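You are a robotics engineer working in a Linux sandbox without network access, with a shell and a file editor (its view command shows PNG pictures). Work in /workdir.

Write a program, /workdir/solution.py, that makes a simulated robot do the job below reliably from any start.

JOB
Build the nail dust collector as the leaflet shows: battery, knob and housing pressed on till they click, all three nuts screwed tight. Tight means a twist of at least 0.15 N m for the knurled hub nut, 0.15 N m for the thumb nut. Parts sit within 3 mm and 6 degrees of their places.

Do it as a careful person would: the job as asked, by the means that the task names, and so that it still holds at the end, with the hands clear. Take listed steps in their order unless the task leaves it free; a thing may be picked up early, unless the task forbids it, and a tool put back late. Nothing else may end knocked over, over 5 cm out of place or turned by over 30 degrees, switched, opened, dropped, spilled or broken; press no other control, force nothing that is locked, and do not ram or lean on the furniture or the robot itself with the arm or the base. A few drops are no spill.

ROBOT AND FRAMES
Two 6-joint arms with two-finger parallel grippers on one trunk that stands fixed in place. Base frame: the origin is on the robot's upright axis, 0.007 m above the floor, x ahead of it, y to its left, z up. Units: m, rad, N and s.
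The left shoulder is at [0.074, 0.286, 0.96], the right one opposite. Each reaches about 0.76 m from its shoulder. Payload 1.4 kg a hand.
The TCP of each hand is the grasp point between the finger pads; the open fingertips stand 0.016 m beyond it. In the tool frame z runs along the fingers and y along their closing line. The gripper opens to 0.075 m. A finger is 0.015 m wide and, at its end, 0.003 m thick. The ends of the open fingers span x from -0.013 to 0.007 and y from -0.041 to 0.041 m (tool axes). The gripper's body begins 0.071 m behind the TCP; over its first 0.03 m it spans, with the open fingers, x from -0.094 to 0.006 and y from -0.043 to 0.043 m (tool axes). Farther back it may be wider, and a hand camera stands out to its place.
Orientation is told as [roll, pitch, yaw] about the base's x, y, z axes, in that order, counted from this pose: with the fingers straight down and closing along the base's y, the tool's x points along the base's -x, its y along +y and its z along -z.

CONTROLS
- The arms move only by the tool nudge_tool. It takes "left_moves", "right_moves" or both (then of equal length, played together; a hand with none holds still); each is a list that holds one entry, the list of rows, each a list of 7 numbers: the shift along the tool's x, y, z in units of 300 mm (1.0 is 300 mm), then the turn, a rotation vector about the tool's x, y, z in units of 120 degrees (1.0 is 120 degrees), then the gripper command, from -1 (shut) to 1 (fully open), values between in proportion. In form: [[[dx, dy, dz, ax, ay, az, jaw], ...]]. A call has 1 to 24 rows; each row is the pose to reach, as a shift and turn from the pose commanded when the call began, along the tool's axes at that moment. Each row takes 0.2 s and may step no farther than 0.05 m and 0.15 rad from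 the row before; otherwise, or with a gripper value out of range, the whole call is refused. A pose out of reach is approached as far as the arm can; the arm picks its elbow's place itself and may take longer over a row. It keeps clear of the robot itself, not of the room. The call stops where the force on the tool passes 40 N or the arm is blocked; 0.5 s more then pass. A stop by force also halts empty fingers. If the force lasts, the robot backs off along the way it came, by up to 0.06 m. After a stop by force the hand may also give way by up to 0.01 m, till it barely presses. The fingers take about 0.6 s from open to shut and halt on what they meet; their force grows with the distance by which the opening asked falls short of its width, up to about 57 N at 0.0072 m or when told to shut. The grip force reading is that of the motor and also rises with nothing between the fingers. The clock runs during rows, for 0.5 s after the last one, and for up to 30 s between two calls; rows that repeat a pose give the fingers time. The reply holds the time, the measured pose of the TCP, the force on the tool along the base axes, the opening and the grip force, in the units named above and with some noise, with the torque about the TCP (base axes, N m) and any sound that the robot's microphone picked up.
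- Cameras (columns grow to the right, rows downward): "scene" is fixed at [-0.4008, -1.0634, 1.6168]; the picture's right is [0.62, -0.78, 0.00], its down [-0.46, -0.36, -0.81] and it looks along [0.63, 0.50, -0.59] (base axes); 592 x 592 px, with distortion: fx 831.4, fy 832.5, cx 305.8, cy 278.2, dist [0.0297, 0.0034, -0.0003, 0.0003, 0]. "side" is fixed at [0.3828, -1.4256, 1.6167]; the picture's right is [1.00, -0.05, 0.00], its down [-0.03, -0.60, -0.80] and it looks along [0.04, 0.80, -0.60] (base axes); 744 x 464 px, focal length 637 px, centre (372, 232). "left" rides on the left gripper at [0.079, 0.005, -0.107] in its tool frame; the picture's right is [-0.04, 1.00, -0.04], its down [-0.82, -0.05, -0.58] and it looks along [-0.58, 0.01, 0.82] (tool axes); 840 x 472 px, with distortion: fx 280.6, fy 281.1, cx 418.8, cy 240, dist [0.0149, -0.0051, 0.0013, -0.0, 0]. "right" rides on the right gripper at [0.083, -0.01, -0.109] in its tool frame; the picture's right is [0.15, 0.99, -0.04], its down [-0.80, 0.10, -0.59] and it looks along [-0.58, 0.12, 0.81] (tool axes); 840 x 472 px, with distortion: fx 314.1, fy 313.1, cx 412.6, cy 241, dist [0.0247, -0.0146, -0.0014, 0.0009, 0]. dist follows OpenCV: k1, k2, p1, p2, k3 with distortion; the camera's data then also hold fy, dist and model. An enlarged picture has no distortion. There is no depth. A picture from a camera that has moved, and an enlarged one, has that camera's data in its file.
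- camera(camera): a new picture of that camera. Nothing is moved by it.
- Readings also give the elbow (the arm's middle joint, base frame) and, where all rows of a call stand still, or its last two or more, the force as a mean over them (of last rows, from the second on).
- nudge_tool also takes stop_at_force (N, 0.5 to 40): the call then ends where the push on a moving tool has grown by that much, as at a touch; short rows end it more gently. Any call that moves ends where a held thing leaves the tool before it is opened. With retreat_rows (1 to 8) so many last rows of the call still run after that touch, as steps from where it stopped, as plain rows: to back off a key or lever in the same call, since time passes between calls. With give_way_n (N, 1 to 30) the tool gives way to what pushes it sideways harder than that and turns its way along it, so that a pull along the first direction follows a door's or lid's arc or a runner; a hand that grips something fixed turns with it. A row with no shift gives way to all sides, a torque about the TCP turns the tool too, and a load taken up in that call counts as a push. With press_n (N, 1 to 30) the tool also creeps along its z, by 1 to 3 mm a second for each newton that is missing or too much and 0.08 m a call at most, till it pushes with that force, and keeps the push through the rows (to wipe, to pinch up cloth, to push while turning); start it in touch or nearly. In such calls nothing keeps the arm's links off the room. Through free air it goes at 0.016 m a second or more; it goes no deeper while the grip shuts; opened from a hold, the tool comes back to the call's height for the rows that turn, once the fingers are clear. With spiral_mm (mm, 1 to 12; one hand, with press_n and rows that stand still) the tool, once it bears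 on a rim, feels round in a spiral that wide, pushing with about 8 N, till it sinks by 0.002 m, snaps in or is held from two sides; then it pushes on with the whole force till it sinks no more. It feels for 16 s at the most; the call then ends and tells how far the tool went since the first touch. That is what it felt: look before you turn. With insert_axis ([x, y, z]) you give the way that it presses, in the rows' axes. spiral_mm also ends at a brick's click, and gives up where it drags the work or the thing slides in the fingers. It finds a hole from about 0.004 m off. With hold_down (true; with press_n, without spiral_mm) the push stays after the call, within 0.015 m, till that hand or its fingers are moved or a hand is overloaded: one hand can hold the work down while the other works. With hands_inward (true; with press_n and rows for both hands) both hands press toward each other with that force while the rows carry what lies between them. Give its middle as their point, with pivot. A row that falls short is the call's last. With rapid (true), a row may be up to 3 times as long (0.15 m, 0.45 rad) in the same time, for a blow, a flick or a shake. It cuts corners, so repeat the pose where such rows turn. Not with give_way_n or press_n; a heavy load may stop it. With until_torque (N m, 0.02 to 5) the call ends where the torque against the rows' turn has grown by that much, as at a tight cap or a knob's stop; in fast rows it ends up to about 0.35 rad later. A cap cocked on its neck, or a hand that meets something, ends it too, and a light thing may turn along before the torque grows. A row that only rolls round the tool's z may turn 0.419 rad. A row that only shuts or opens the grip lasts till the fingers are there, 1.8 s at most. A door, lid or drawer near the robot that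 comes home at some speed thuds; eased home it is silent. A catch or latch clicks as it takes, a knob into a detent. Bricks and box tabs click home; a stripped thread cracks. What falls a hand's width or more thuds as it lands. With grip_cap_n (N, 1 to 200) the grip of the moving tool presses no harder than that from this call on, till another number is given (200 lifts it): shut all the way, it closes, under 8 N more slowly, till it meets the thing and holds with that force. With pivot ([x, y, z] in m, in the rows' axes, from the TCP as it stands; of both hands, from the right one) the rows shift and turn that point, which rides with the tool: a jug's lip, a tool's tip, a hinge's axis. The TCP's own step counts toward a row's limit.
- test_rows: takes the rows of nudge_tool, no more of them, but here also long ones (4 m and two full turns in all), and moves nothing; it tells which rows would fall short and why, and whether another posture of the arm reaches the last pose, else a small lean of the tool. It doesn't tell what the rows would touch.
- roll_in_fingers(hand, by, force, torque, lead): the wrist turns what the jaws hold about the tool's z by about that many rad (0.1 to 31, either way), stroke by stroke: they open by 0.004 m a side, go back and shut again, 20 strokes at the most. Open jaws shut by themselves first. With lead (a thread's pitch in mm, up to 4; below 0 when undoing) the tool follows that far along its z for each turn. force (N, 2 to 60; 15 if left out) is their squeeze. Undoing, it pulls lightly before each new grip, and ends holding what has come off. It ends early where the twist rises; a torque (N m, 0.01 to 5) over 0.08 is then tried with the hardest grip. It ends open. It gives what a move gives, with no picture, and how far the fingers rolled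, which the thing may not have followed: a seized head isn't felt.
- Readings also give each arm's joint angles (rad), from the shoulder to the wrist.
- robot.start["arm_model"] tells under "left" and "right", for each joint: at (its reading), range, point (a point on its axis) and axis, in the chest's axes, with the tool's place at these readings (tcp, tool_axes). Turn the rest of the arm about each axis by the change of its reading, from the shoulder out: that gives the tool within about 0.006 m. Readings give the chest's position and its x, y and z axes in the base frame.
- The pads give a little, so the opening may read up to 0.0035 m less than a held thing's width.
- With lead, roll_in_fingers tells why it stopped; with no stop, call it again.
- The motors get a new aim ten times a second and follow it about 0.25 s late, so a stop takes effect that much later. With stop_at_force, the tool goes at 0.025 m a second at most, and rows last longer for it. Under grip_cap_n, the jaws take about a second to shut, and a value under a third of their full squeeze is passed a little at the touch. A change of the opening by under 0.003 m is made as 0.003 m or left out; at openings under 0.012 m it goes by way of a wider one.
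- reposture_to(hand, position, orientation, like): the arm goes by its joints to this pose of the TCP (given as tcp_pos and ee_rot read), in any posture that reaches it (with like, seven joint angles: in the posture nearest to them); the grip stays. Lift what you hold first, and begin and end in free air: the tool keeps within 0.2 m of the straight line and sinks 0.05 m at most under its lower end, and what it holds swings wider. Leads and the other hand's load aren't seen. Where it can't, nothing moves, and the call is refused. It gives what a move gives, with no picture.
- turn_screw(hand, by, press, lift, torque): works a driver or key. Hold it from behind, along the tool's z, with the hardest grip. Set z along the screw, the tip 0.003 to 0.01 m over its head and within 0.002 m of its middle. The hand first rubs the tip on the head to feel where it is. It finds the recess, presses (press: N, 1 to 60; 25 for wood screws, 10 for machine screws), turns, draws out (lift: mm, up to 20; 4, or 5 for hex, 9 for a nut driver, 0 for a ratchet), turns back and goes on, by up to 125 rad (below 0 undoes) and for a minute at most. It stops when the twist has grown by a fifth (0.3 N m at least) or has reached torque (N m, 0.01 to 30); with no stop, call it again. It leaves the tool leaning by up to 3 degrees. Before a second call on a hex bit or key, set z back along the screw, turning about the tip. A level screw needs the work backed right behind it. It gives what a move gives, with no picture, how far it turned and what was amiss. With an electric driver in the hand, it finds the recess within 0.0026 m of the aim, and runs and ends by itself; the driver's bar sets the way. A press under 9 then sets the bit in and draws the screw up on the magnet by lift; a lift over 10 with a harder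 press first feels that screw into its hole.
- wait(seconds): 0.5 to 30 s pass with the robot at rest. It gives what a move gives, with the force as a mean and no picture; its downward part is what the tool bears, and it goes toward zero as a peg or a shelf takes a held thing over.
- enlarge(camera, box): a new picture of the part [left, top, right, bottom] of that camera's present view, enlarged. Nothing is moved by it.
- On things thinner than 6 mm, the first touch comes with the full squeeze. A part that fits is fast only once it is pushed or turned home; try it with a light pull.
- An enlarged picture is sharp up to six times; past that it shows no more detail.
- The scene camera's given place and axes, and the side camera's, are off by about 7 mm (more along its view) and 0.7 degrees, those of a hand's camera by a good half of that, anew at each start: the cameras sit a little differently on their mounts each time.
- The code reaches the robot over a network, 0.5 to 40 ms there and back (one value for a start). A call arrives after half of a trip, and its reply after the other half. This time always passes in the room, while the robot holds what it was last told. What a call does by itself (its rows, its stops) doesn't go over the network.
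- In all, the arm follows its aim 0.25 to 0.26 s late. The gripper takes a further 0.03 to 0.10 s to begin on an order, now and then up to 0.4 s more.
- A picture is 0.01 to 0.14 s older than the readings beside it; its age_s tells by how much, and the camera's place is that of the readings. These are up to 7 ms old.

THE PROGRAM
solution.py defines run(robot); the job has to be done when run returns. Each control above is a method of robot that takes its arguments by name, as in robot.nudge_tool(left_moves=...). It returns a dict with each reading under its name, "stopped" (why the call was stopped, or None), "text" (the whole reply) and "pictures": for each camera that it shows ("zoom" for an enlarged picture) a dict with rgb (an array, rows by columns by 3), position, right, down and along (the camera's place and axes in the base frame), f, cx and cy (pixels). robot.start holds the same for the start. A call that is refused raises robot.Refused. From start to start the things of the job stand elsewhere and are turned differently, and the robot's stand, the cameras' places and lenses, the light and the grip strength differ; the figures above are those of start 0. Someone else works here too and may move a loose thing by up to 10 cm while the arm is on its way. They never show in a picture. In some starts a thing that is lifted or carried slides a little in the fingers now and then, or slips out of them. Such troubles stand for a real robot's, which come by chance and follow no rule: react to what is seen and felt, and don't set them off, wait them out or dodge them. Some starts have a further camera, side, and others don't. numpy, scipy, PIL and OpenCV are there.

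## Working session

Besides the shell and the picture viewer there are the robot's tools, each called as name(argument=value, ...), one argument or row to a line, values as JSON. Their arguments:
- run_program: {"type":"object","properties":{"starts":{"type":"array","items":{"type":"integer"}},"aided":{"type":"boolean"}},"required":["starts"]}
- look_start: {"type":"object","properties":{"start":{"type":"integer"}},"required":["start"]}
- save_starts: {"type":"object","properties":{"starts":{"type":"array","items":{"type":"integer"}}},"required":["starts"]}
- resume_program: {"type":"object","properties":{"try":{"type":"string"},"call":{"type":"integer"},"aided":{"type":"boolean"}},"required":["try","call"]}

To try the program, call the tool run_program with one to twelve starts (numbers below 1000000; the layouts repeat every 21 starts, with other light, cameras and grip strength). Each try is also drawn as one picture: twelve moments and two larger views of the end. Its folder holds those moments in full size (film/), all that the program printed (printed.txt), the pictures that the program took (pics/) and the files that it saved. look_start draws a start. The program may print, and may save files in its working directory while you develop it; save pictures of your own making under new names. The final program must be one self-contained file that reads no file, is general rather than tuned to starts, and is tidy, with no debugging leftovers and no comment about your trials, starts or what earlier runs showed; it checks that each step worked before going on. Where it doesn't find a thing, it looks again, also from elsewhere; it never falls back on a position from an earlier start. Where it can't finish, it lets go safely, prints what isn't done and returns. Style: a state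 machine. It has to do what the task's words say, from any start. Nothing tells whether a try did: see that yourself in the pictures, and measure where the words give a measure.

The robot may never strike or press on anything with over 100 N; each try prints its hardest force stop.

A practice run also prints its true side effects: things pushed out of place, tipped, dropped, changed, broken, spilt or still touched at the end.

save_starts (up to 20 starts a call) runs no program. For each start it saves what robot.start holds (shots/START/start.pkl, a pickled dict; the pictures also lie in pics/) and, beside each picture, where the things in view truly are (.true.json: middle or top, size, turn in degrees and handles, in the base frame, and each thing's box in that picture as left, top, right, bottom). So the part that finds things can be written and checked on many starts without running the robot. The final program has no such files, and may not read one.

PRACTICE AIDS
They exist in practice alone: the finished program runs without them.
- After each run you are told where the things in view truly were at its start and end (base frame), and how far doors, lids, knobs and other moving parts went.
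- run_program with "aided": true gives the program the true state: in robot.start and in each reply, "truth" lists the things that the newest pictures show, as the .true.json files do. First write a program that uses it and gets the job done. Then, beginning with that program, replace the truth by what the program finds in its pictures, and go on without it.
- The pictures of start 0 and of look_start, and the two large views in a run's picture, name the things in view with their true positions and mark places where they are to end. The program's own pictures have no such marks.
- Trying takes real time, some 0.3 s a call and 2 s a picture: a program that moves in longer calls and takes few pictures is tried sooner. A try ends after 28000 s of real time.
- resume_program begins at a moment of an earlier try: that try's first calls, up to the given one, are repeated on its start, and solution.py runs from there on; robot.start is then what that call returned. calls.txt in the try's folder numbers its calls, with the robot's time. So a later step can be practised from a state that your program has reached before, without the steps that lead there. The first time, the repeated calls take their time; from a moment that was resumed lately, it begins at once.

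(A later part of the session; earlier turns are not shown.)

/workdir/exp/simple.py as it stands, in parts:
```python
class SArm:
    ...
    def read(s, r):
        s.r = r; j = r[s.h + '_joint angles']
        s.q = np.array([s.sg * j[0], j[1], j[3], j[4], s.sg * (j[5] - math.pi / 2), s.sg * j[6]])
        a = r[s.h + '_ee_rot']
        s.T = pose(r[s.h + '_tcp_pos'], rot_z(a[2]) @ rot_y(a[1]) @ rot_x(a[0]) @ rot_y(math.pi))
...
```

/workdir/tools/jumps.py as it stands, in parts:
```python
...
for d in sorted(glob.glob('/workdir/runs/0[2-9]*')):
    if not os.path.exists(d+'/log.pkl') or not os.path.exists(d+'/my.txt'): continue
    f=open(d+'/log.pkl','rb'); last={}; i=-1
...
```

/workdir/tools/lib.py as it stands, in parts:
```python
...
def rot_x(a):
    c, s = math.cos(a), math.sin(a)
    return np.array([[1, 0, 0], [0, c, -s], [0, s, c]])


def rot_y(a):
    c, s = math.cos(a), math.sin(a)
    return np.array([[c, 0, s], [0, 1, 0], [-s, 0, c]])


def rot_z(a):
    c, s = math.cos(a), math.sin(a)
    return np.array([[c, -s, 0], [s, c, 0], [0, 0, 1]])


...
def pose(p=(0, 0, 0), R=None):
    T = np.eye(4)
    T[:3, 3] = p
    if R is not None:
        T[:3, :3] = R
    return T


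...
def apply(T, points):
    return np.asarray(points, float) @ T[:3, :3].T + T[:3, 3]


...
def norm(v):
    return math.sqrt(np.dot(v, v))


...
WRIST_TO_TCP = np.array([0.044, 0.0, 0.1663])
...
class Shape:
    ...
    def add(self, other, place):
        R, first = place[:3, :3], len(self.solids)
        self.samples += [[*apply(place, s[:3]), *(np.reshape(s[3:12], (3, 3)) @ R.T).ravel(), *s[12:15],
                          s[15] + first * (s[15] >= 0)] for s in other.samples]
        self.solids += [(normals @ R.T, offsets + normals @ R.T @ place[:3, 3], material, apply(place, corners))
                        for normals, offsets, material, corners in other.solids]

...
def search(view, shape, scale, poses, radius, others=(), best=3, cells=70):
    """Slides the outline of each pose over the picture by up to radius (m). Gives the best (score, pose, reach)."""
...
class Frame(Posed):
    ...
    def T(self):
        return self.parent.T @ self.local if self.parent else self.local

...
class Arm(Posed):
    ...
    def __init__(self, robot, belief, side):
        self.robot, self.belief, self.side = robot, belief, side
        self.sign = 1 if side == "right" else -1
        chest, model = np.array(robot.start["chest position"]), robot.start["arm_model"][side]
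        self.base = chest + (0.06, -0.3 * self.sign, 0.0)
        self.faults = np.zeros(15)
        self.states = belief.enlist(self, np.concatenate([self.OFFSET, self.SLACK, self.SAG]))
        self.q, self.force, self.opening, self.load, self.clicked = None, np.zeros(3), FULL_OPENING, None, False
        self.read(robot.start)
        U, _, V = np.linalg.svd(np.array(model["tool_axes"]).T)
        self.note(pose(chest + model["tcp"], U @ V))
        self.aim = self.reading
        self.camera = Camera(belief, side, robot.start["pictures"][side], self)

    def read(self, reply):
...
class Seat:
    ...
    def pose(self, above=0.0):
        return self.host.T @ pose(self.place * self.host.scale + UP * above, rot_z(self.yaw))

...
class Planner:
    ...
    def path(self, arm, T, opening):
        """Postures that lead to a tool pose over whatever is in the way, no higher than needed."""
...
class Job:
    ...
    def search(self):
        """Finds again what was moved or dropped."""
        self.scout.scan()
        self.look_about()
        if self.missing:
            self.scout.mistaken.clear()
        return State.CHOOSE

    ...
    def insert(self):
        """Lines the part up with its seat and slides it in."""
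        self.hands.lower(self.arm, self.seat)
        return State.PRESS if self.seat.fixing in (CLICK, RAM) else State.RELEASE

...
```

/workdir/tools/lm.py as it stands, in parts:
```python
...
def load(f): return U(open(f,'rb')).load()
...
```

```bash
cd /workdir && ./lg 045_398 1254 1278 'fit|held|sight' | cut -c1-130; python tools/show.py 045_start398 2 700 246 300 489 521 524 542
```

```text
1254 p518  sight r housing ok 0.76 sh 0.70 su 2 [-1.9 -0.3 0.4 4.3 2. 8.1] err [0.7 6.1 3.2] tilt 1/1 
1257 p519  sight r hub nut NO 0.00 sh 0.00 su 0 [0. 0. 0. 0. 0. 0.] err [5.7 32.8 0.9] tilt 9/11 
1257 p519  sight r chassis ok 0.54 sh 0.39 su 5 [15.3 -12.6 0.5 29.5 32. -34.9] err [17.6 17.5 1.3] tilt 1/0 
1257 p519  sight r housing ok 0.78 sh 0.70 su 1 [-0.7 -0.6 0.5 8.7 -4.2 4.3] err [13.5 13.1 9.1] tilt 4/2 
1257 p519  held housing ok 0.56/0.78 err [13.5 13.1 9.1] tilt 4/2 
1257 p519  fit [17.4 7.7 55.9 34.2 -52.1 -34.9] lag [-2.9 0.1 -3.7] F [-3.2 -1.1 -1.8] 
1260 p520  sight r hub nut NO 0.00 sh 0.00 su 0 [0. 0. 0. 0. 0. 0.] err [4.3 32.3 0.8] tilt 9/11 
1260 p520  sight r chassis ok 0.65 sh 0.40 su 13 [9.7 -8.1 -2.6 -24.5 17.8 -33.4] err [15.6 16.5 1.3] tilt 1/0 
1260 p520  held housing ok 0.77/0.78 err [13.9 16.2 4.1] tilt 4/3 
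1260 p520  fit [17. 9.3 47.1 -21.8 -55.4 -16.1] lag [-3.3 -1. -6.4] F [-2.9 0.8 2.3] 
1263 p521  sight r hub nut NO 0.00 sh 0.00 su 0 [0. 0. 0. 0. 0. 0.] err [2.3 31.3 0.8] tilt 9/11 
1263 p521  sight r chassis ok 0.63 sh 0.38 su 9 [8.4 -8.7 -0.9 -19.7 17.1 -28.5] err [14.6 15.3 1.3] tilt 1/0 
1263 p521  held housing ok 0.77/0.78 err [13. 15.4 3.1] tilt 4/3 
1263 p521  fit [16.4 10.1 50.1 29. -61. 4.9] lag [-3.5 -2.3 -3.7] F [0.3 1.7 2.8] 
1266 p522  sight r hub nut NO 0.00 sh 0.00 su 0 [0. 0. 0. 0. 0. 0.] err [1.2 29.1 0.7] tilt 9/11 
1266 p522  sight r chassis ok 0.72 sh 0.38 su 5 [4.1 -4.8 -0.9 -8.6 8.6 -0.7] err [13.7 14.5 1.2] tilt 1/0 
1266 p522  held housing ok 0.76/0.78 err [12. 14.2 2.8] tilt 4/3 
1266 p522  fit [18.7 10. 50.8 39.7 -50.8 1.8] lag [-3.4 -1.8 -1.2] F [2.1 0.5 -1.8] 
1269 p523  sight r hub nut NO 0.00 sh 0.00 su 0 [0. 0. 0. 0. 0. 0.] err [0.5 28.4 0.7] tilt 9/11 
1269 p523  sight r chassis ok 0.73 sh 0.38 su 12 [7.4 -5.1 -0.5 -7.6 17.2 -9.8] err [12.8 12.5 1.2] tilt 1/0 
1269 p523  held housing ok 0.74/0.78 err [10.8 11.4 3.3] tilt 5/4 
1269 p523  fit [19.4 9.2 53.4 39.3 -71.8 7.3] lag [-1.9 -0.4 -1.8] F [-1.8 -0.2 -1.5] 
1272 p524  sight r hub nut NO 0.00 sh 0.00 su 0 [0. 0. 0. 0. 0. 0.] err [-0.6 26.4 0.7] tilt 9/11 
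1272 p524  sight r chassis ok 0.72 sh 0.34 su 8 [2.8 -2.6 -0.4 -10.9 5.5 -12.6] err [12.1 11.3 1.2] tilt 1/0 
1272 p524  held housing ok 0.74/0.78 err [10.1 10.8 3.7] tilt 4/3 
1272 p524  fit [16.1 6. 52.7 20.4 -61.5 2.] lag [-1.2 0.3 -1.5] F [-2. -0.2 -1.7] 
1274 p525  sight r hub nut NO 0.00 sh 0.00 su 0 [0. 0. 0. 0. 0. 0.] err [-1.4 25.1 0.7] tilt 9/11 
1274 p525  sight r chassis ok 0.60 sh 0.40 su 10 [3.7 -0.6 0.1 -5. 6.3 -3.7] err [10.8 10.4 1.2] tilt 1/0 
1274 p525  held housing ok 0.75/0.78 err [8.6 10.2 2.8] tilt 2/2 
1274 p525  fit [9.5 2.8 48.8 7.4 -27.8 1.4] lag [-9. -2.4 -6.5] F [-1.4 -1. 3.5] 
1277 p526  sight r hub nut NO 0.00 sh 0.00 su 0 [0. 0. 0. 0. 0. 0.] err [-2.9 24.2 0.7] tilt 9/11 
1277 p526  sight r chassis ok 0.72 sh 0.33 su 7 [3.3 -1.8 -0.5 -6. 6.5 -17.3] err [10.2 9.6 1.2] tilt 1/0 
1277 p526  held housing ok 0.74/0.78 err [7.8 9.5 3.4] tilt 3/2 
1277 p526  fit [13.9 2.9 53.4 6.4 -35.3 -10.6] lag [-3.9 -0.9 -3.1] F [2.2 1. -0.9] 
```

View /tmp/m.png

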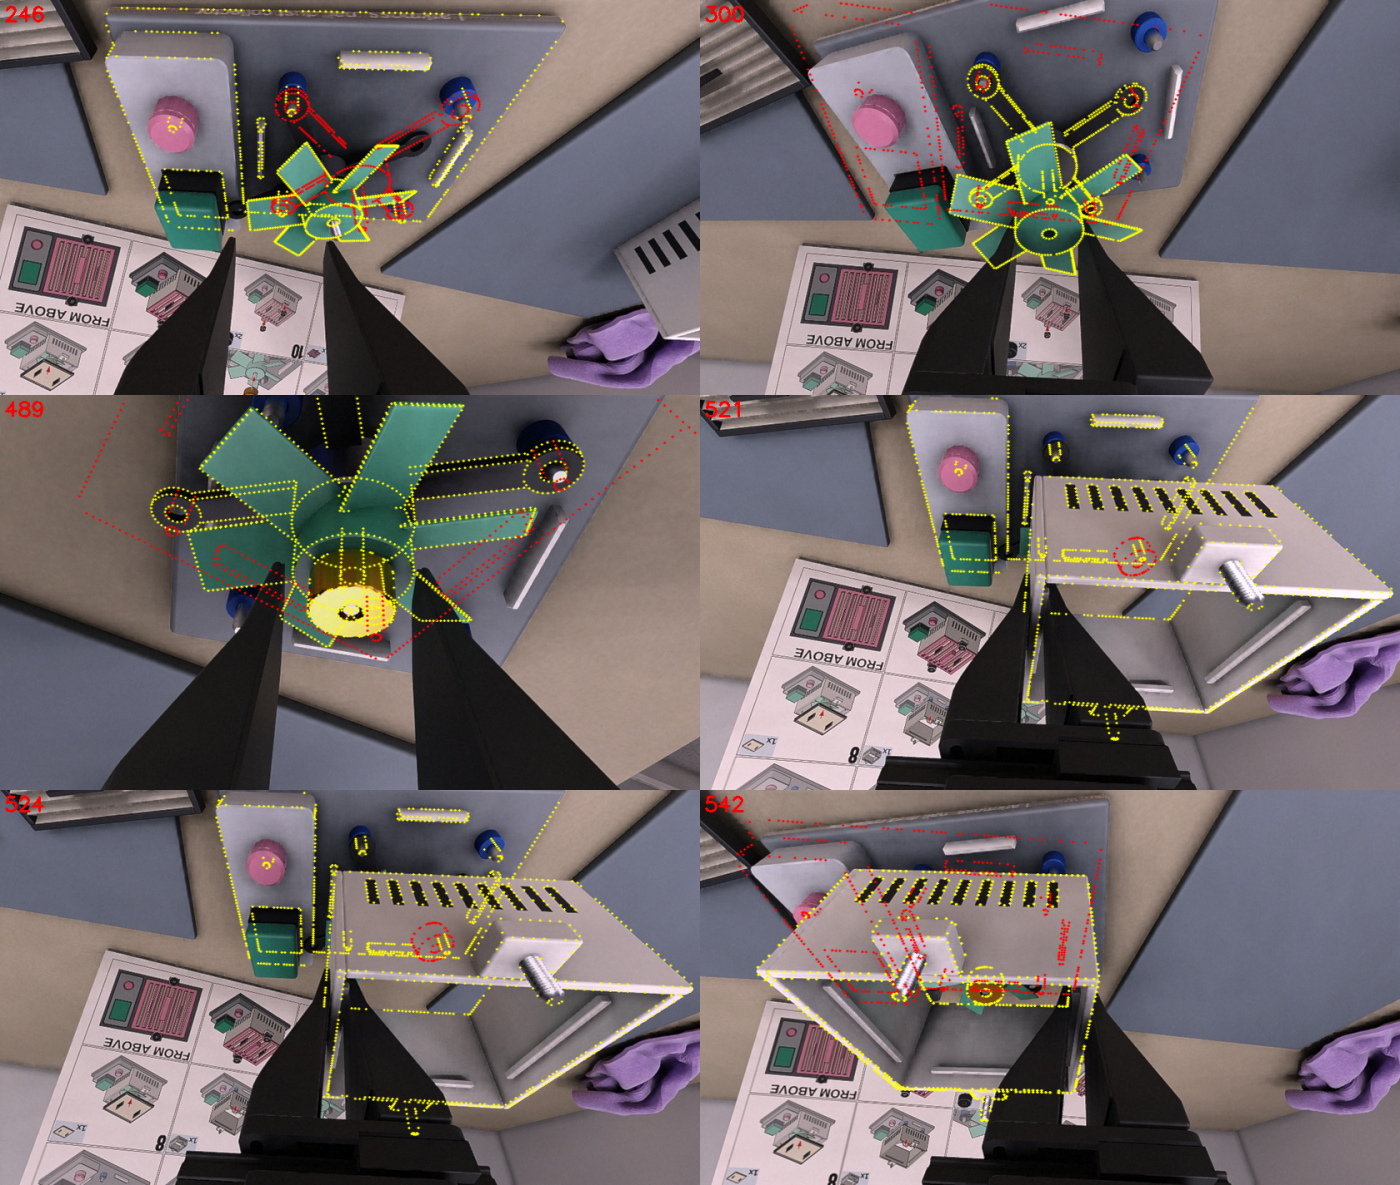

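```bash
cd /workdir && ./lg 045_398 610 660 | cut -c1-125; python tools/show.py 045_start398 3 470 228 232 233 234 235 236 237 238 240
```

```text
610 p224  mv r 4 F [0.3 -0.3 -1.1] w 33.9 57.9 z 0.7953 
611 p225  sight r chassis ok 0.68 sh 0.51 su 0 [0.3 -0.2 0. -0. 0.6 0.9] err [6.2 5.5 0.5] tilt 0/0 
611 p225  held motor ok 0.83/0.87 err [6.2 5.4 1.2] tilt 0/0 
611 p225  fit [-0.3 -0.3 8. -4.9 2.6 -0.5] lag [10. 44.9 -21.] F [0.3 -0.3 -1.1] 
612 p225  mv r 5 F [-2.3 -1.3 -0.9] w 33.9 58.0 z 0.7892 
613 p226  sight r chassis ok 0.67 sh 0.55 su 0 [0.2 -0.1 0. -0.2 0.6 0.7] err [6.2 5.5 0.5] tilt 0/0 
613 p226  held motor ok 0.81/0.87 err [6. 5.3 1.2] tilt 0/0 
613 p226  fit [-0.6 -0.3 1.9 -4.7 2.3 0.1] lag [10.5 45. -20.9] F [-2.3 -1.3 -0.9] 
614 p226  mv r 3 F [-2.4 -0.5 -0.6] w 33.9 57.7 z 0.7877 
615 p227  sight r chassis ok 0.65 sh 0.55 su 1 [0.1 -1.1 -0. 0.7 0. 1.7] err [6.4 5.2 0.5] tilt 0/0 
615 p227  held motor ok 0.81/0.87 err [5.7 5.3 1.1] tilt 0/0 
615 p227  fit [0. 0.1 0.8 -0.3 0.4 0.9] lag [10. 45.6 -21.9] F [-2.4 -0.5 -0.6] 
615 p227  STATE release motor 
616 p227  mv r 3 F [0.7 0.2 -0.2] w 44.0 0.1 z 0.7872 
617 p227  mv r 7 F [-0.5 -0.9 -2.3] w 44.0 0.1 z 0.8379 
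618 p227  mv r 1 F [0.3 0.2 -0.8] w 44.0 0.1 z 0.8379 
619 p228  sight r chassis ok 0.75 sh 0.62 su 1 [0.5 -0.3 -0.2 -0.9 0.8 0.] err [6.3 4.9 0.4] tilt 0/0 
619 p228  sight r motor ok 0.77 sh 0.87 su 0 [-0.1 -0.1 -0.3 -1.6 -0. -0.3] err [5.7 4.9 1.7] tilt 0/0 
619 p228  fit [0.1 -0. 0.5 1.4 0.5 0.7] lag [10.1 45.7 -19.] F [0.3 0.2 -0.8] 
619 p228  STATE check motor 
619 p228  STATE choose impeller scale 1.008 cpu 102 real 1085 
619 p228  STATE approach impeller impeller right cost 4.4 seat r 0.58 tilt 28 w 32 
620 p228  mv r 8 F [-0.5 -1.1 1.3] w 47.9 0.1 z 0.8465 
621 p229  exam right impeller ok 0.78 sh 0.72 [583.9 -50. 761.] err [5.6 5.9 0.4] tilt 0/0 
622 p229  mv r 4 F [0.0 -1.9 1.0] w 47.9 0.1 z 0.8027 
623 p230  sight r impeller ok 0.70 sh 0.72 su 0 [-0. 0.2 -0.4 -0.1 1.9 -0.6] err [5.5 6. 0.7] tilt 0/0 
623 p230  STATE grasp impeller 
624 p230  mv r 5 F [0.0 0.7 -0.2] w 47.9 0.0 z 0.7751 
625 p231  sight r impeller ok 0.65 sh 0.65 su 0 [-0.2 -0.1 -0.2 -0.2 -0.4 0.4] err [5.4 6. 0.9] tilt 0/0 
626 p231  mv r 3 F [-2.6 -1.9 0.2] w 47.9 0.1 z 0.7751 
627 p231  mv r 1 F [1.4 0.7 2.4] w 30.5 57.9 z 0.7758 
628 p231  mv r 3 F [0.8 1.4 -1.0] w 30.5 58.1 z 0.8019 
629 p232  sight r impeller ok 0.68 sh 0.66 su 1 [-1. 0.1 -0.2 30.5 -20.9 90.1] err [4.9 7.5 1.] tilt 2/1 
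629 p232  STATE carry impeller impeller right cost 3.3 seat r 0.58 tilt 28 w 30 
630 p232  mv r 9 F [2.2 1.1 -0.4] w 30.5 58.2 z 0.8689 
630 p232  STATE insert impeller 
631 p233  sight r motor ok 0.78 sh 0.68 su 0 [-0.5 0.7 -0. -2.5 -1. -0.8] err [5.6 5. 1.3] tilt 0/0 
631 p233  sight r chassis ok 0.77 sh 0.43 su 1 [0.4 0.1 -0.1 -0.6 0.7 0.8] err [6.2 5. 0.4] tilt 0/0 
631 p233  held impeller ok 0.72/0.68 err [6.6 5. 0.5] tilt 0/0 
631 p233  fit [9.9 3. 60.3 -7.2 0.9 0.] lag [5.6 42.9 -21.] F [2.2 1.1 -0.4] 
632 p233  mv r 5 F [1.2 1.3 -0.2] w 30.5 58.0 z 0.8492 
633 p234  sight r motor ok 0.80 sh 0.66 su 1 [-0.4 -0.5 0.3 0.6 -1.7 2.] err [5.8 4.8 1.4] tilt 0/0 
633 p234  sight r chassis ok 0.76 sh 0.43 su 0 [0.1 0. -0. -0.9 -0.1 -0.2] err [6.3 4.7 0.3] tilt 0/0 
633 p234  held impeller ok 0.75/0.68 err [6.7 4.7 -0.] tilt 0/0 
633 p234  fit [-3.1 -0.1 40.9 -4.4 0.5 0.] lag [8.4 43.6 -21.5] F [1.2 1.3 -0.2] 
634 p234  mv r 3 F [1.0 0.9 0.0] w 30.5 58.0 z 0.8421 
635 p235  sight r motor ok 0.79 sh 0.63 su 1 [0.2 -0.5 0.2 0.4 -0. 1.1] err [5.9 4.6 1.4] tilt 0/0 
635 p235  sight r chassis ok 0.73 sh 0.42 su 0 [0. 0. 0. -0.7 -0.2 -0.] err [6.4 4.6 0.3] tilt 0/0 
635 p235  held impeller ok 0.74/0.68 err [6.6 4.2 -0.1] tilt 0/0 
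635 p235  fit [-1.3 -0.3 33.9 0.7 -6.1 -0.] lag [10.1 44.1 -22.9] F [1. 0.9 0.] 
636 p235  mv r 3 F [-1.2 -0.3 0.3] w 30.5 58.4 z 0.8405 
637 p236  sight r motor ok 0.79 sh 0.63 su 0 [-0.1 -0.4 0.1 0.4 -0.3 0.6] err [6. 4.4 1.3] tilt 0/0 
637 p236  sight r chassis ok 0.73 sh 0.42 su 0 [0. 0. -0. -0.5 -0.2 -0.3] err [6.4 4.4 0.3] tilt 0/0 
637 p236  held impeller ok 0.74/0.68 err [7.1 3.9 -0.3] tilt 0/0 
637 p236  fit [-0.8 -0.5 32.8 0.8 -5.9 -0.] lag [10.4 44.7 -22.9] F [-1.2 -0.3 0.3] 
638 p236  mv r 4 F [1.0 0.9 0.3] w 30.5 57.8 z 0.8362 
639 p237  sight r motor ok 0.79 sh 0.61 su 0 [-0.1 0.1 0.1 -0.2 -0.1 0.7] err [6. 4.4 1.3] tilt 0/0 
639 p237  sight r chassis ok 0.73 sh 0.41 su 0 [-0. 0. -0. -0.4 -0.3 -0.] err [6.4 4.4 0.3] tilt 0/0 
639 p237  held impeller ok 0.75/0.68 err [6.4 3.9 0.2] tilt 0/0 
639 p237  fit [-0.5 -0.4 28.3 2.4 1. 0.] lag [10.5 44.6 -21.5] F [1. 0.9 0.3] 
640 p237  mv r 4 F [-0.8 0.6 0.4] w 30.5 58.2 z 0.8347 
641 p238  sight r motor ok 0.79 sh 0.61 su 1 [0.2 0.5 0.1 -0.6 0.6 -0.2] err [5.9 4.5 1.2] tilt 0/0 
641 p238  sight r chassis ok 0.73 sh 0.40 su 0 [-0. 0. -0. -0.2 -0.2 -0.3] err [6.3 4.5 0.2] tilt 0/0 
641 p238  held impeller ok 0.74/0.68 err [7.1 4.3 -0.3] tilt 0/0 
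641 p238  fit [0.2 -0.1 26.8 2.1 -0.2 0.] lag [10.4 44.1 -22.8] F [-0.8 0.6 0.4] 
642 p238  mv r 5 F [-0.6 -1.1 -0.5] w 30.5 58.3 z 0.8287 
643 p239  sight r motor ok 0.77 sh 0.54 su 0 [-0.2 -0.4 0.1 0.4 -0.4 0.3] err [6. 4.4 1.2] tilt 0/0 
643 p239  sight r chassis ok 0.69 sh 0.41 su 0 [-0. -0. -0.1 0. -0.2 -0.4] err [6.4 4.4 0.2] tilt 0/0 
643 p239  held impeller ok 0.74/0.68 err [6.5 4.1 0.6] tilt 0/0 
643 p239  fit [0.6 -0.2 20.8 1.6 1.5 0.] lag [9.8 44.5 -22.9] F [-0.6 -1.1 -0.5] 
644 p239  mv r 5 F [-0.5 0.3 5.6] w 30.5 57.8 z 0.8247 
645 p240  sight r motor ok 0.77 sh 0.49 su 1 [0.4 0.2 0.3 -0.8 0.8 0.3] err [6. 4.4 1.1] tilt 0/0 
645 p240  sight r chassis ok 0.72 sh 0.43 su 0 [-0. -0. 0. 0. -0.1 -0.] err [6.4 4.4 0.2] tilt 0/0 
645 p240  held impeller ok 0.74/0.68 err [7.1 4. -0.1] tilt 0/0 
645 p240  fit [0.2 -0.3 17.1 1.6 -1. -0.] lag [10.2 44.5 -24.7] F [-0.5 0.3 5.6] 
646 p240  mv r 5 F [1.5 0.3 0.6] w 30.5 58.0 z 0.8172 
647 p241  sight r motor ok 0.77 sh 0.51 su 0 [0.1 0. 0. 0.4 0.1 0.9] err [6.9 4.4 1.1] tilt 0/0 
647 p241  sight r chassis ok 0.71 sh 0.46 su 2 [-0.5 0.1 0.2 -0.5 -1.8 -2.6] err [6.3 4.4 0.2] tilt 0/0 
647 p241  held impeller ok 0.71/0.68 err [7.3 3.8 0.3] tilt 0/0 
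647 p241  fit [-0.6 -0.5 9.6 0.6 6.4 0.] lag [10.5 44.6 -23.2] F [1.5 0.3 0.6] 
648 p241  mv r 5 F [-0.9 -0.2 -0.5] w 30.5 58.5 z 0.8096 
649 p242  sight r motor ok 0.78 sh 0.54 su 0 [-0.1 0.9 -0.1 -2. -0.5 0.2] err [6.8 4.5 1.1] tilt 0/0 
649 p242  sight r chassis ok 0.67 sh 0.44 su 2 [-0.4 0.1 0.1 -0.1 -1.4 -1.9] err [6.2 4.6 0.2] tilt 0/0 
649 p242  held impeller ok 0.72/0.68 err [6.7 4.7 -0.1] tilt 0/0 
649 p242  fit [-0.1 -0.8 2.3 -2.6 0.2 0.] lag [10.5 44.3 -21.9] F [-0.9 -0.2 -0.5] 
650 p242  mv r 3 F [-0.3 -1.3 -0.5] w 30.5 58.1 z 0.8084 
651 p243  sight r motor ok 0.78 sh 0.54 su 0 [0.3 -0.3 -0.1 0.2 0.7 1.1] err [6.7 4.5 1.] tilt 0/0 
651 p243  sight r chassis ok 0.68 sh 0.44 su 1 [-0.3 0.1 0.1 -0.2 -1. -1.3] err [6.2 4.6 0.2] tilt 0/0 
651 p243  held impeller ok 0.72/0.68 err [6.7 4.7 0.6] tilt 0/0 
651 p243  fit [-0. -0.8 1.1 -2.4 -0.1 -0.] lag [10.5 45.1 -23.2] F [-0.3 -1.3 -0.5] 
652 p243  mv r 3 F [1.3 -0.9 5.1] w 30.5 58.6 z 0.8066 
653 p244  sight r motor ok 0.79 sh 0.53 su 1 [0.3 -1.2 0. 1.7 0.9 3.5] err [6.7 4.3 0.9] tilt 0/0 
653 p244  sight r chassis ok 0.66 sh 0.44 su 1 [-0.4 0.2 0.2 -0.9 -1.3 -1.1] err [6.2 4.4 0.2] tilt 0/0 
653 p244  held impeller ok 0.69/0.68 err [7. 4.5 0.] tilt 0/0 
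653 p244  fit [0.3 -0.7 -0.4 -0.5 -2.9 -0.] lag [10. 46.7 -22.7] F [1.3 -0.9 5.1] 
653 p244  STATE release impeller 
654 p244  mv r 10 F [5.0 4.8 -0.7] w 29.7 58.1 z 0.833 
655 p244  mv r 3 F [-2.4 0.4 0.3] w 39.5 0.0 z 0.8298 
656 p244  mv r 3 F [-2.3 -1.1 -0.7] w 39.5 0.0 z 0.8476 
657 p244  mv r 1 F [0.5 -0.5 -1.3] w 39.5 0.0 z 0.8478 
658 p245  sight r motor NO 0.18 sh 0.52 su 8 [0. 0. 0. 0. 0. 0.] err [-7.3 17.3 -0.2] tilt 0/11 
658 p245  sight r chassis ok 0.67 sh 0.42 su 0 [-0.7 -0.1 -0.1 0.2 -1.8 -1.2] err [6.2 4.4 0.2] tilt 0/0 
658 p245  sight r impeller NO 0.19 sh 0.71 su 25 [0. 0. 0. 0. 0. 0.] err [-6.3 16.1 23.2] tilt 0/11 
659 p246  sight r motor NO 0.20 sh 0.51 su 1 [0. 0. 0. 0. 0. 0.] err [-7.3 17.3 -0.2] tilt 0/11 
659 p246  sight r chassis ok 0.61 sh 0.58 su 0 [-0.2 0.1 0. -0.7 -1.4 -1.6] err [5.9 4.4 0.1] tilt 0/0 
659 p246  sight r impeller ok 0.80 sh 0.65 su 39 [-0.6 -14. 25.1 318.9 -57.9 245.6] err [5.7 3.9 1.4] tilt 11/11 
659 p246  fit [12.3 -14.1 1.2 -186.2 -55. -9.5] lag [14.1 41.2 -22.] F [0.5 -0.5 -1.3] 
659 p246  STATE check impeller 
659 p246  SETBACK check the impeller does not sit in its place 
659 p246  STATE recover impeller 
660 p246  mv r 0 F [-0.3 -0.2 -1.8] w 39.5 0.0 z 0.8478 
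```

View /tmp/m.png

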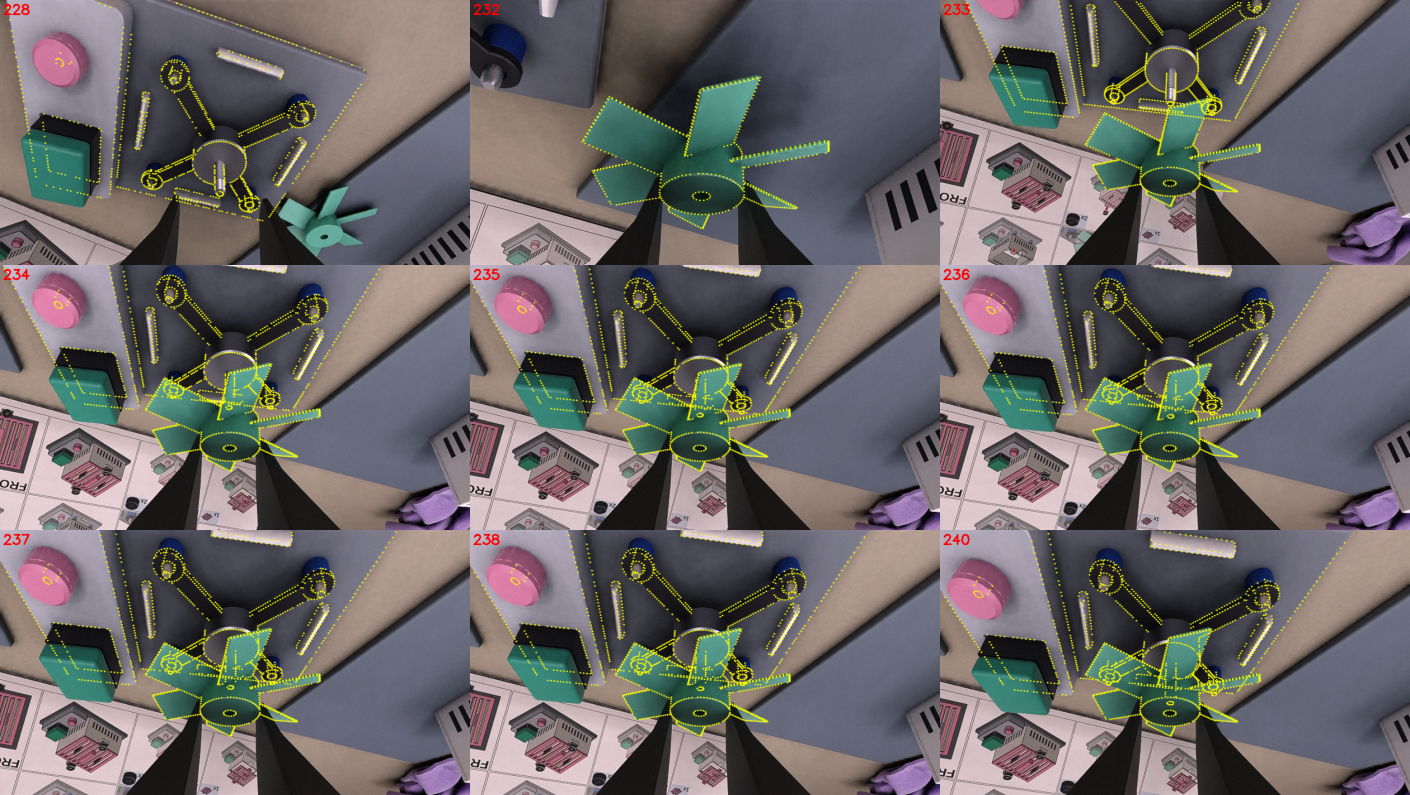

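```bash
cd /workdir && grep "CALL" runs/045_start398/my.txt | grep -v "heard\|torque" | cut -c1-520; ./lg 045_398 474 492 'mv|STATE' | cut -c1-110; cat > /tmp/lagmax.py <<'E'
import re,glob,numpy as np
for f in sorted(glob.glob('runs/0[34]*_start*/my.txt')):
    s=open(f).read()
    L=[(np.array(m[2].split(),float),m[1]) for m in re.finditer(r'\[(\d+) p.*lag \[(.*?)\]',s)]
    n=s.count('out of reach')
    if L:
        w=max(L,key=lambda l:np.hypot(*l[0][:2]))
        if n or np.hypot(*w[0][:2])>14: print(f[5:-7],n,w)
E
python /tmp/lagmax.py
```

```text
[265 p120 264s]    CALL nudge_tool | stopped in row 2 (right hand): the held thing left the tool; the commanded pose is now the measured one {}
[309 p133 324s]    CALL nudge_tool | stopped in row 3 (left hand): the held thing left the tool; the commanded pose is now the measured one {}
[386 p157 425s]    CALL nudge_tool | stopped in row 1 (left hand): the held thing left the tool; the commanded pose is now the measured one {}
[389 p157 430s]    CALL nudge_tool | stopped in row 3 (left hand): the held thing left the tool; the commanded pose is now the measured one {}
[501 p190 612s]    CALL nudge_tool | None {'right hand out of reach, approached as far as the arm can': "row 18 (row 18: the arm can't take that pose from this posture; short by 0.038 m and 0.122 rad)"}
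475 p182  mv l 5 F [2.6 -1.2 0.4] w 40.0 0.0 z 0.8935 
477 p183  mv l 6 F [2.5 -1.9 -0.6] w 40.0 0.1 z 0.8874 
478 p184  STATE grasp motor 
479 p184  mv l 7 F [1.2 0.2 0.0] w 40.0 0.0 z 0.8434 
481 p185  mv l 3 F [2.3 -2.0 4.7] w 39.8 0.1 z 0.8417 
483 p186  mv l 3 F [0.2 -0.1 4.6] w 39.8 0.0 z 0.8408 
485 p187  mv l 3 F [-0.2 -2.5 9.1] w 39.8 0.1 z 0.8403 
486 p187  mv l 1 F [-0.3 -2.2 10.1] w 23.2 58.2 z 0.8396 
487 p187  mv l 3 F [-7.5 1.7 -1.9] w 23.2 58.1 z 0.857 
488 p188  STATE carry motor housing left cost 15.9 [520. 165.] r 0.68 tilt 34 w 23 
489 p188  mv l 10 F [-0.1 -1.3 -0.5] w 23.2 57.8 z 0.8572 
489 p188  STATE set_down motor 
491 p189  mv l 4 F [-0.6 0.3 -0.4] w 23.2 57.5 z 0.8449 
492 p189  mv l 1 F [2.0 -1.2 -2.1] w 23.2 58.5 z 0.8415 
034_start265 1 (array([ 5.6,  0.5, -4. ]), '550')
034_start266 1 (array([ -0.4,  20.6, -12.7]), '703')
034_start267 4 (array([-5.5, -0. , -6.9]), '802')
035_start288 2 (array([ 2.8,  2.6, -8.2]), '138')
038_start328 2 (array([ 4.9, -0.6, -2.6]), '741')
038_start329 1 (array([ 1.9,  4.3, -6.5]), '756')
038_start330 4 (array([-6.4, -5.6,  2.5]), '978')
040_start339 1 (array([-1.5, -4.1, -1.3]), '792')
042_start349 3 (array([4.1, 4.7, 2.8]), '566')
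042_start350 1 (array([-19.3,  42.6, -26.6]), '660')
042_start351 4 (array([ 4.5, -2.1, -5.3]), '569')
043_start360 3 (array([2.6, 6.9, 2.3]), '880')
043_start367 1 (array([-1.7, 10.4, -1. ]), '395')
043_start368 1 (array([ -9.4, -27.4,   2.9]), '828')
044_start347 1 (array([-3.8, 11. , -2.4]), '243')
044_start368 1 (array([-0.1,  6.3, -0.8]), '1112')
044_start370 5 (array([  7.2,  -0.9, -11.9]), '147')
044_start374 1 (array([ -8.8,   7.6, -18.3]), '705')
045_start388 4 (array([-4.7,  3.4,  0.4]), '404')
045_start397 1 (array([-3.7, -0.3, -2.8]), '750')
045_start398 1 (array([ 10. ,  46.7, -22.7]), '653')
```

```bash
cd /workdir && cat > /tmp/oor.py <<'E'
import sys,glob,pickle,re; sys.path.insert(0,'tools')
from lib import *
np.set_printoptions(precision=2,suppress=True,linewidth=200)
shown=0
for d in sorted(glob.glob('runs/0[34]*_start*')):
    try:
        if 'out of reach' not in open(d+'/my.txt').read(): continue
        f=open(d+'/log.pkl','rb')
    except Exception: continue
    n=-1
    while 1:
        try: name,kw,r=pickle.load(f)
        except EOFError: break
        n+=1
        if n==0: chest=np.array(r['chest position'])
        for k,v in r.items():
            if 'out of reach' in k:
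                h=k.split()[0]; rows=kw[h+'_moves'][0]
                last=f'row {len(rows)}' in v or re.search(rf'\b{len(rows)} \(',v)
                print(d[5:].replace('start',''),n,h[0],len(rows),'LAST' if last else '',v.replace("the arm can't take that pose from this posture",'posture').replace('(1 is at the shoulder)','')[:120],np.array(r[h+'_joint angles'])[[0,1,3,4,5,6]] if last else '')
                if last and shown<1: shown+=1; print(r['text'][:900])
E
python /tmp/oor.py
```

```text
034_265 480 r 3  row 1 (row 1: posture; short by 0.0 m and 0.052 rad) 
034_266 687 r 18  row 16 (row 16: joint 4 at its end ; short by 0.02 m and 0.017 rad) 
034_267 302 l 5  row 3 (row 3: the arm would meet the robot's body; short by 0.011 m and 0.0 rad) 
034_267 304 l 4  row 1 (row 1: the arm would meet the robot's body; short by 0.007 m and 0.0 rad) 
034_267 313 l 5  row 2 (row 2: the arm would meet the robot's body; short by 0.004 m and 0.0 rad) 
034_267 315 l 4  row 1 (row 1: the arm would meet the robot's body; short by 0.007 m and 0.0 rad) 
035_288 214 l 5  row 3 (row 3: the arm would meet the robot's body; short by 0.011 m and 0.0 rad) 
035_288 216 l 4  row 1 (row 1: the arm would meet the robot's body; short by 0.007 m and 0.0 rad) 
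038_328 667 r 3  row 1 (row 1: posture; short by 0.0 m and 0.052 rad) 
038_328 1238 r 3  row 1 (row 1: posture; short by 0.0 m and 0.052 rad) 
038_329 697 l 15  row 11 (row 11: posture; short by 0.01 m and 0.0 rad) 
038_330 208 l 5  row 3 (row 3: the arm would meet the robot's body; short by 0.011 m and 0.0 rad) 
038_330 210 l 4  row 1 (row 1: the arm would meet the robot's body; short by 0.006 m and 0.0 rad) 
038_330 219 l 5  row 3 (row 3: the arm would meet the robot's body; short by 0.011 m and 0.0 rad) 
038_330 221 l 4  row 1 (row 1: the arm would meet the robot's body; short by 0.006 m and 0.0 rad) 
040_339 1055 r 3  row 1 (row 1: posture; short by 0.0 m and 0.052 rad) 
042_349 508 r 3  row 1 (row 1: posture; short by 0.0 m and 0.052 rad) 
042_349 524 r 3  row 1 (row 1: posture; short by 0.0 m and 0.07 rad) 
042_349 1076 r 3  row 1 (row 1: posture; short by 0.0 m and 0.07 rad) 
042_350 646 r 18  row 15 (row 15: joint 4 at its end ; short by 0.01 m and 0.017 rad) 
042_351 221 l 5  row 3 (row 3: the arm would meet the robot's body; short by 0.011 m and 0.0 rad) 
042_351 223 l 4  row 1 (row 1: the arm would meet the robot's body; short by 0.007 m and 0.0 rad) 
042_351 232 l 5  row 3 (row 3: the arm would meet the robot's body; short by 0.009 m and 0.0 rad) 
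042_351 234 l 4  row 1 (row 1: the arm would meet the robot's body; short by 0.006 m and 0.0 rad) 
043_360 597 r 3  row 1 (row 1: posture; short by 0.0 m and 0.052 rad) 
043_360 1044 r 3  row 1 (row 1: posture; short by 0.0 m and 0.052 rad) 
043_360 1079 r 3  row 1 (row 1: posture; short by 0.0 m and 0.052 rad) 
043_367 350 r 11  row 9 (row 9: the arm would meet the other arm; short by 0.01 m and 0.017 rad) 
043_368 824 r 3  row 1 (row 1: posture; short by 0.0 m and 0.07 rad) 
044_347 1451 r 3  row 1 (row 1: posture; short by 0.0 m and 0.052 rad) 
044_368 1157 r 3  row 1 (row 1: posture; short by 0.0 m and 0.052 rad) 
044_370 666 l 16  row 8 (row 8: joint 4 at its end ; short by 0.011 m and 0.035 rad) 
044_370 797 r 17  row 11 (row 11: posture; short by 0.01 m and 0.035 rad) 
044_370 800 r 18  row 2 (row 2: posture; short by 0.007 m and 0.0 rad) 
044_370 802 r 4  row 1 (row 1: posture; short by 0.009 m and 0.017 rad) 
044_370 1237 r 3  row 1 (row 1: posture; short by 0.0 m and 0.087 rad) 
044_374 638 r 18  row 16 (row 16: joint 4 at its end ; short by 0.011 m and 0.017 rad) 
045_388 489 r 12  row 7 (row 7: the arm would meet the other arm; short by 0.028 m and 0.052 rad) 
045_388 495 r 9  row 4 (row 4: the arm would meet the other arm; short by 0.024 m and 0.052 rad) 
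045_388 514 r 10  row 5 (row 5: the arm would meet the other arm; short by 0.027 m and 0.052 rad) 
045_388 548 r 11  row 6 (row 6: the arm would meet the other arm; short by 0.028 m and 0.052 rad) 
045_397 1388 l 3  row 1 (row 1: posture; short by 0.0 m and 0.052 rad) 
045_398 501 r 18 LAST row 18 (row 18: posture; short by 0.038 m and 0.122 rad) [ 0.43  1.1   0.27  1.41  0.91 -0.87]
time: 611.6
left_tcp_pos: [0.2346, 0.2672, 1.0395]
left_ee_rot: [-0.016, -0.309, -0.11]
left_contact_force: [-0.7, -0.3, -1.6]
left_ft_torque: [-0.03, -0.01, -0.01]
left_gripper_width: 0.075
left_grip_force: 0.0
left_joint angles: [0.175, -0.438, 0.0, 1.915, 1.356, 1.576, 0.063]
left_elbow: [-0.03, 0.3161, 1.199]
right_tcp_pos: [0.5164, -0.0086, 0.9668]
right_ee_rot: [0.135, -0.731, 1.376]
right_contact_force: [-1.2, -0.6, 1.7]
right_ft_torque: [-0.01, -0.06, 0.06]
right_gripper_width: 0.0202
right_grip_force: 0.0
right_joint angles: [0.428, 1.098, 0.0, 0.272, 1.412, 0.908, -0.873]
right_elbow: [0.292, -0.1942, 1.08]
right hand out of reach, approached as far as the arm can: row 18 (row 18: the arm can't take that pose from this posture; short by 0.038 m and 0.122 rad)
right joints allow a turn about the tool's z of: [0.0, -1.047]
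chest position: [-0.0001, -0.0001, 0.9601]
chest axes: [[
```

```bash
cd /workdir && cat > /tmp/oa.py <<'E'
import sys,glob,pickle,re; sys.path.insert(0,'tools')
from lib import *
np.set_printoptions(precision=3,suppress=True,linewidth=200)
pts=[]
for d in sorted(glob.glob('runs/04[2-5]*_start*')):
    try: f=open(d+'/log.pkl','rb')
    except Exception: continue
    n=-1
    while 1:
        try: name,kw,r=pickle.load(f)
        except EOFError: break
        n+=1
        if name!='nudge_tool': continue
        h='left' if 'left_moves' in kw else 'right'; o='left' if h=='right' else 'right'
        a,b,c=r[h+'_ee_rot']; T=pose(r[h+'_tcp_pos'],rot_z(c)@rot_y(b)@rot_x(a)@rot_y(math.pi)); w=apply(T,-WRIST_TO_TCP)
        hit=any('other arm' in str(v) for k,v in r.items() if 'out of reach' in k)
        pts.append((h,hit,norm(w[:2]-r[o+'_tcp_pos'][:2]),w,T[:3,3],np.array(r[o+'_tcp_pos']),d[5:],n))
for p in pts:
    if p[1]: print(p)
for h in ('right','left'):
    seen=set()
    for p in sorted((p for p in pts if p[0]==h and not p[1]),key=lambda p:p[2]):
        if p[6] not in seen and len(seen)<6: seen.add(p[6]); print(p)
E
python /tmp/oa.py | sed 's/array//g; s/np.float64//g'
```

```text
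('right', True, 0.11616069195495454, ([0.31 , 0.183, 1.016]), ([0.321, 0.197, 0.845]), ([0.242, 0.277, 1.041]), '043_start367', 350)
('right', True, 0.13917839442893445, ([0.222, 0.139, 1.108]), ([0.334, 0.166, 0.981]), ([0.238, 0.277, 1.044]), '045_start388', 489)
('right', True, 0.1369135899032577, ([0.225, 0.141, 1.111]), ([0.338, 0.167, 0.983]), ([0.238, 0.278, 1.044]), '045_start388', 495)
('right', True, 0.13427724033590127, ([0.221, 0.144, 1.113]), ([0.335, 0.17 , 0.986]), ([0.238, 0.278, 1.044]), '045_start388', 514)
('right', True, 0.13425770325171876, ([0.223, 0.144, 1.114]), ([0.336, 0.169, 0.986]), ([0.238, 0.278, 1.044]), '045_start388', 548)
('right', False, 0.09343627030083057, ([0.285, 0.194, 0.966]), ([0.293, 0.205, 0.795]), ([0.238, 0.275, 1.041]), '042_start346', 312)
('right', False, 0.10150061759462314, ([0.308, 0.197, 0.944]), ([0.332, 0.225, 0.776]), ([0.239, 0.272, 1.038]), '045_start379', 296)
('right', False, 0.10267290792608028, ([0.267, 0.184, 0.925]), ([0.408, 0.184, 0.827]), ([0.231, 0.28 , 1.042]), '045_start392', 420)
('right', False, 0.11330952761290113, ([0.312, 0.186, 0.937]), ([0.326, 0.217, 0.768]), ([0.24 , 0.274, 1.038]), '043_start362', 205)
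('right', False, 0.11370674262450055, ([0.311, 0.187, 1.005]), ([0.336, 0.219, 0.838]), ([0.238, 0.274, 1.038]), '042_start358', 242)
('right', False, 0.14094969343951289, ([0.221, 0.138, 1.141]), ([0.334, 0.162, 1.013]), ([0.238, 0.278, 1.044]), '045_start388', 550)
('left', False, 0.1764090071692784, ([ 0.264, -0.228,  0.985]), ([ 0.326, -0.308,  0.846]), ([ 0.209, -0.396,  1.045]), '043_start360', 289)
('left', False, 0.19406531925009937, ([ 0.286, -0.194,  0.953]), ([ 0.329, -0.204,  0.787]), ([ 0.228, -0.379,  1.036]), '042_start351', 684)
('left', False, 0.19934538008367927, ([ 0.294, -0.19 ,  0.93 ]), ([ 0.327, -0.204,  0.761]), ([ 0.226, -0.378,  1.032]), '044_start372', 760)
('left', False, 0.24718044674076595, ([0.274, 0.091, 1.233]), ([0.266, 0.095, 1.061]), ([ 0.494, -0.019,  0.833]), '043_start368', 299)
('left', False, 0.2902782708627121, ([ 0.368, -0.148,  0.939]), ([ 0.389, -0.189,  0.773]), ([ 0.208, -0.391,  1.043]), '044_start377', 277)
('left', False, 0.29264361854995585, ([ 0.373, -0.15 ,  0.936]), ([ 0.391, -0.19 ,  0.77 ]), ([ 0.207, -0.39 ,  1.04 ]), '042_start356', 362)
```

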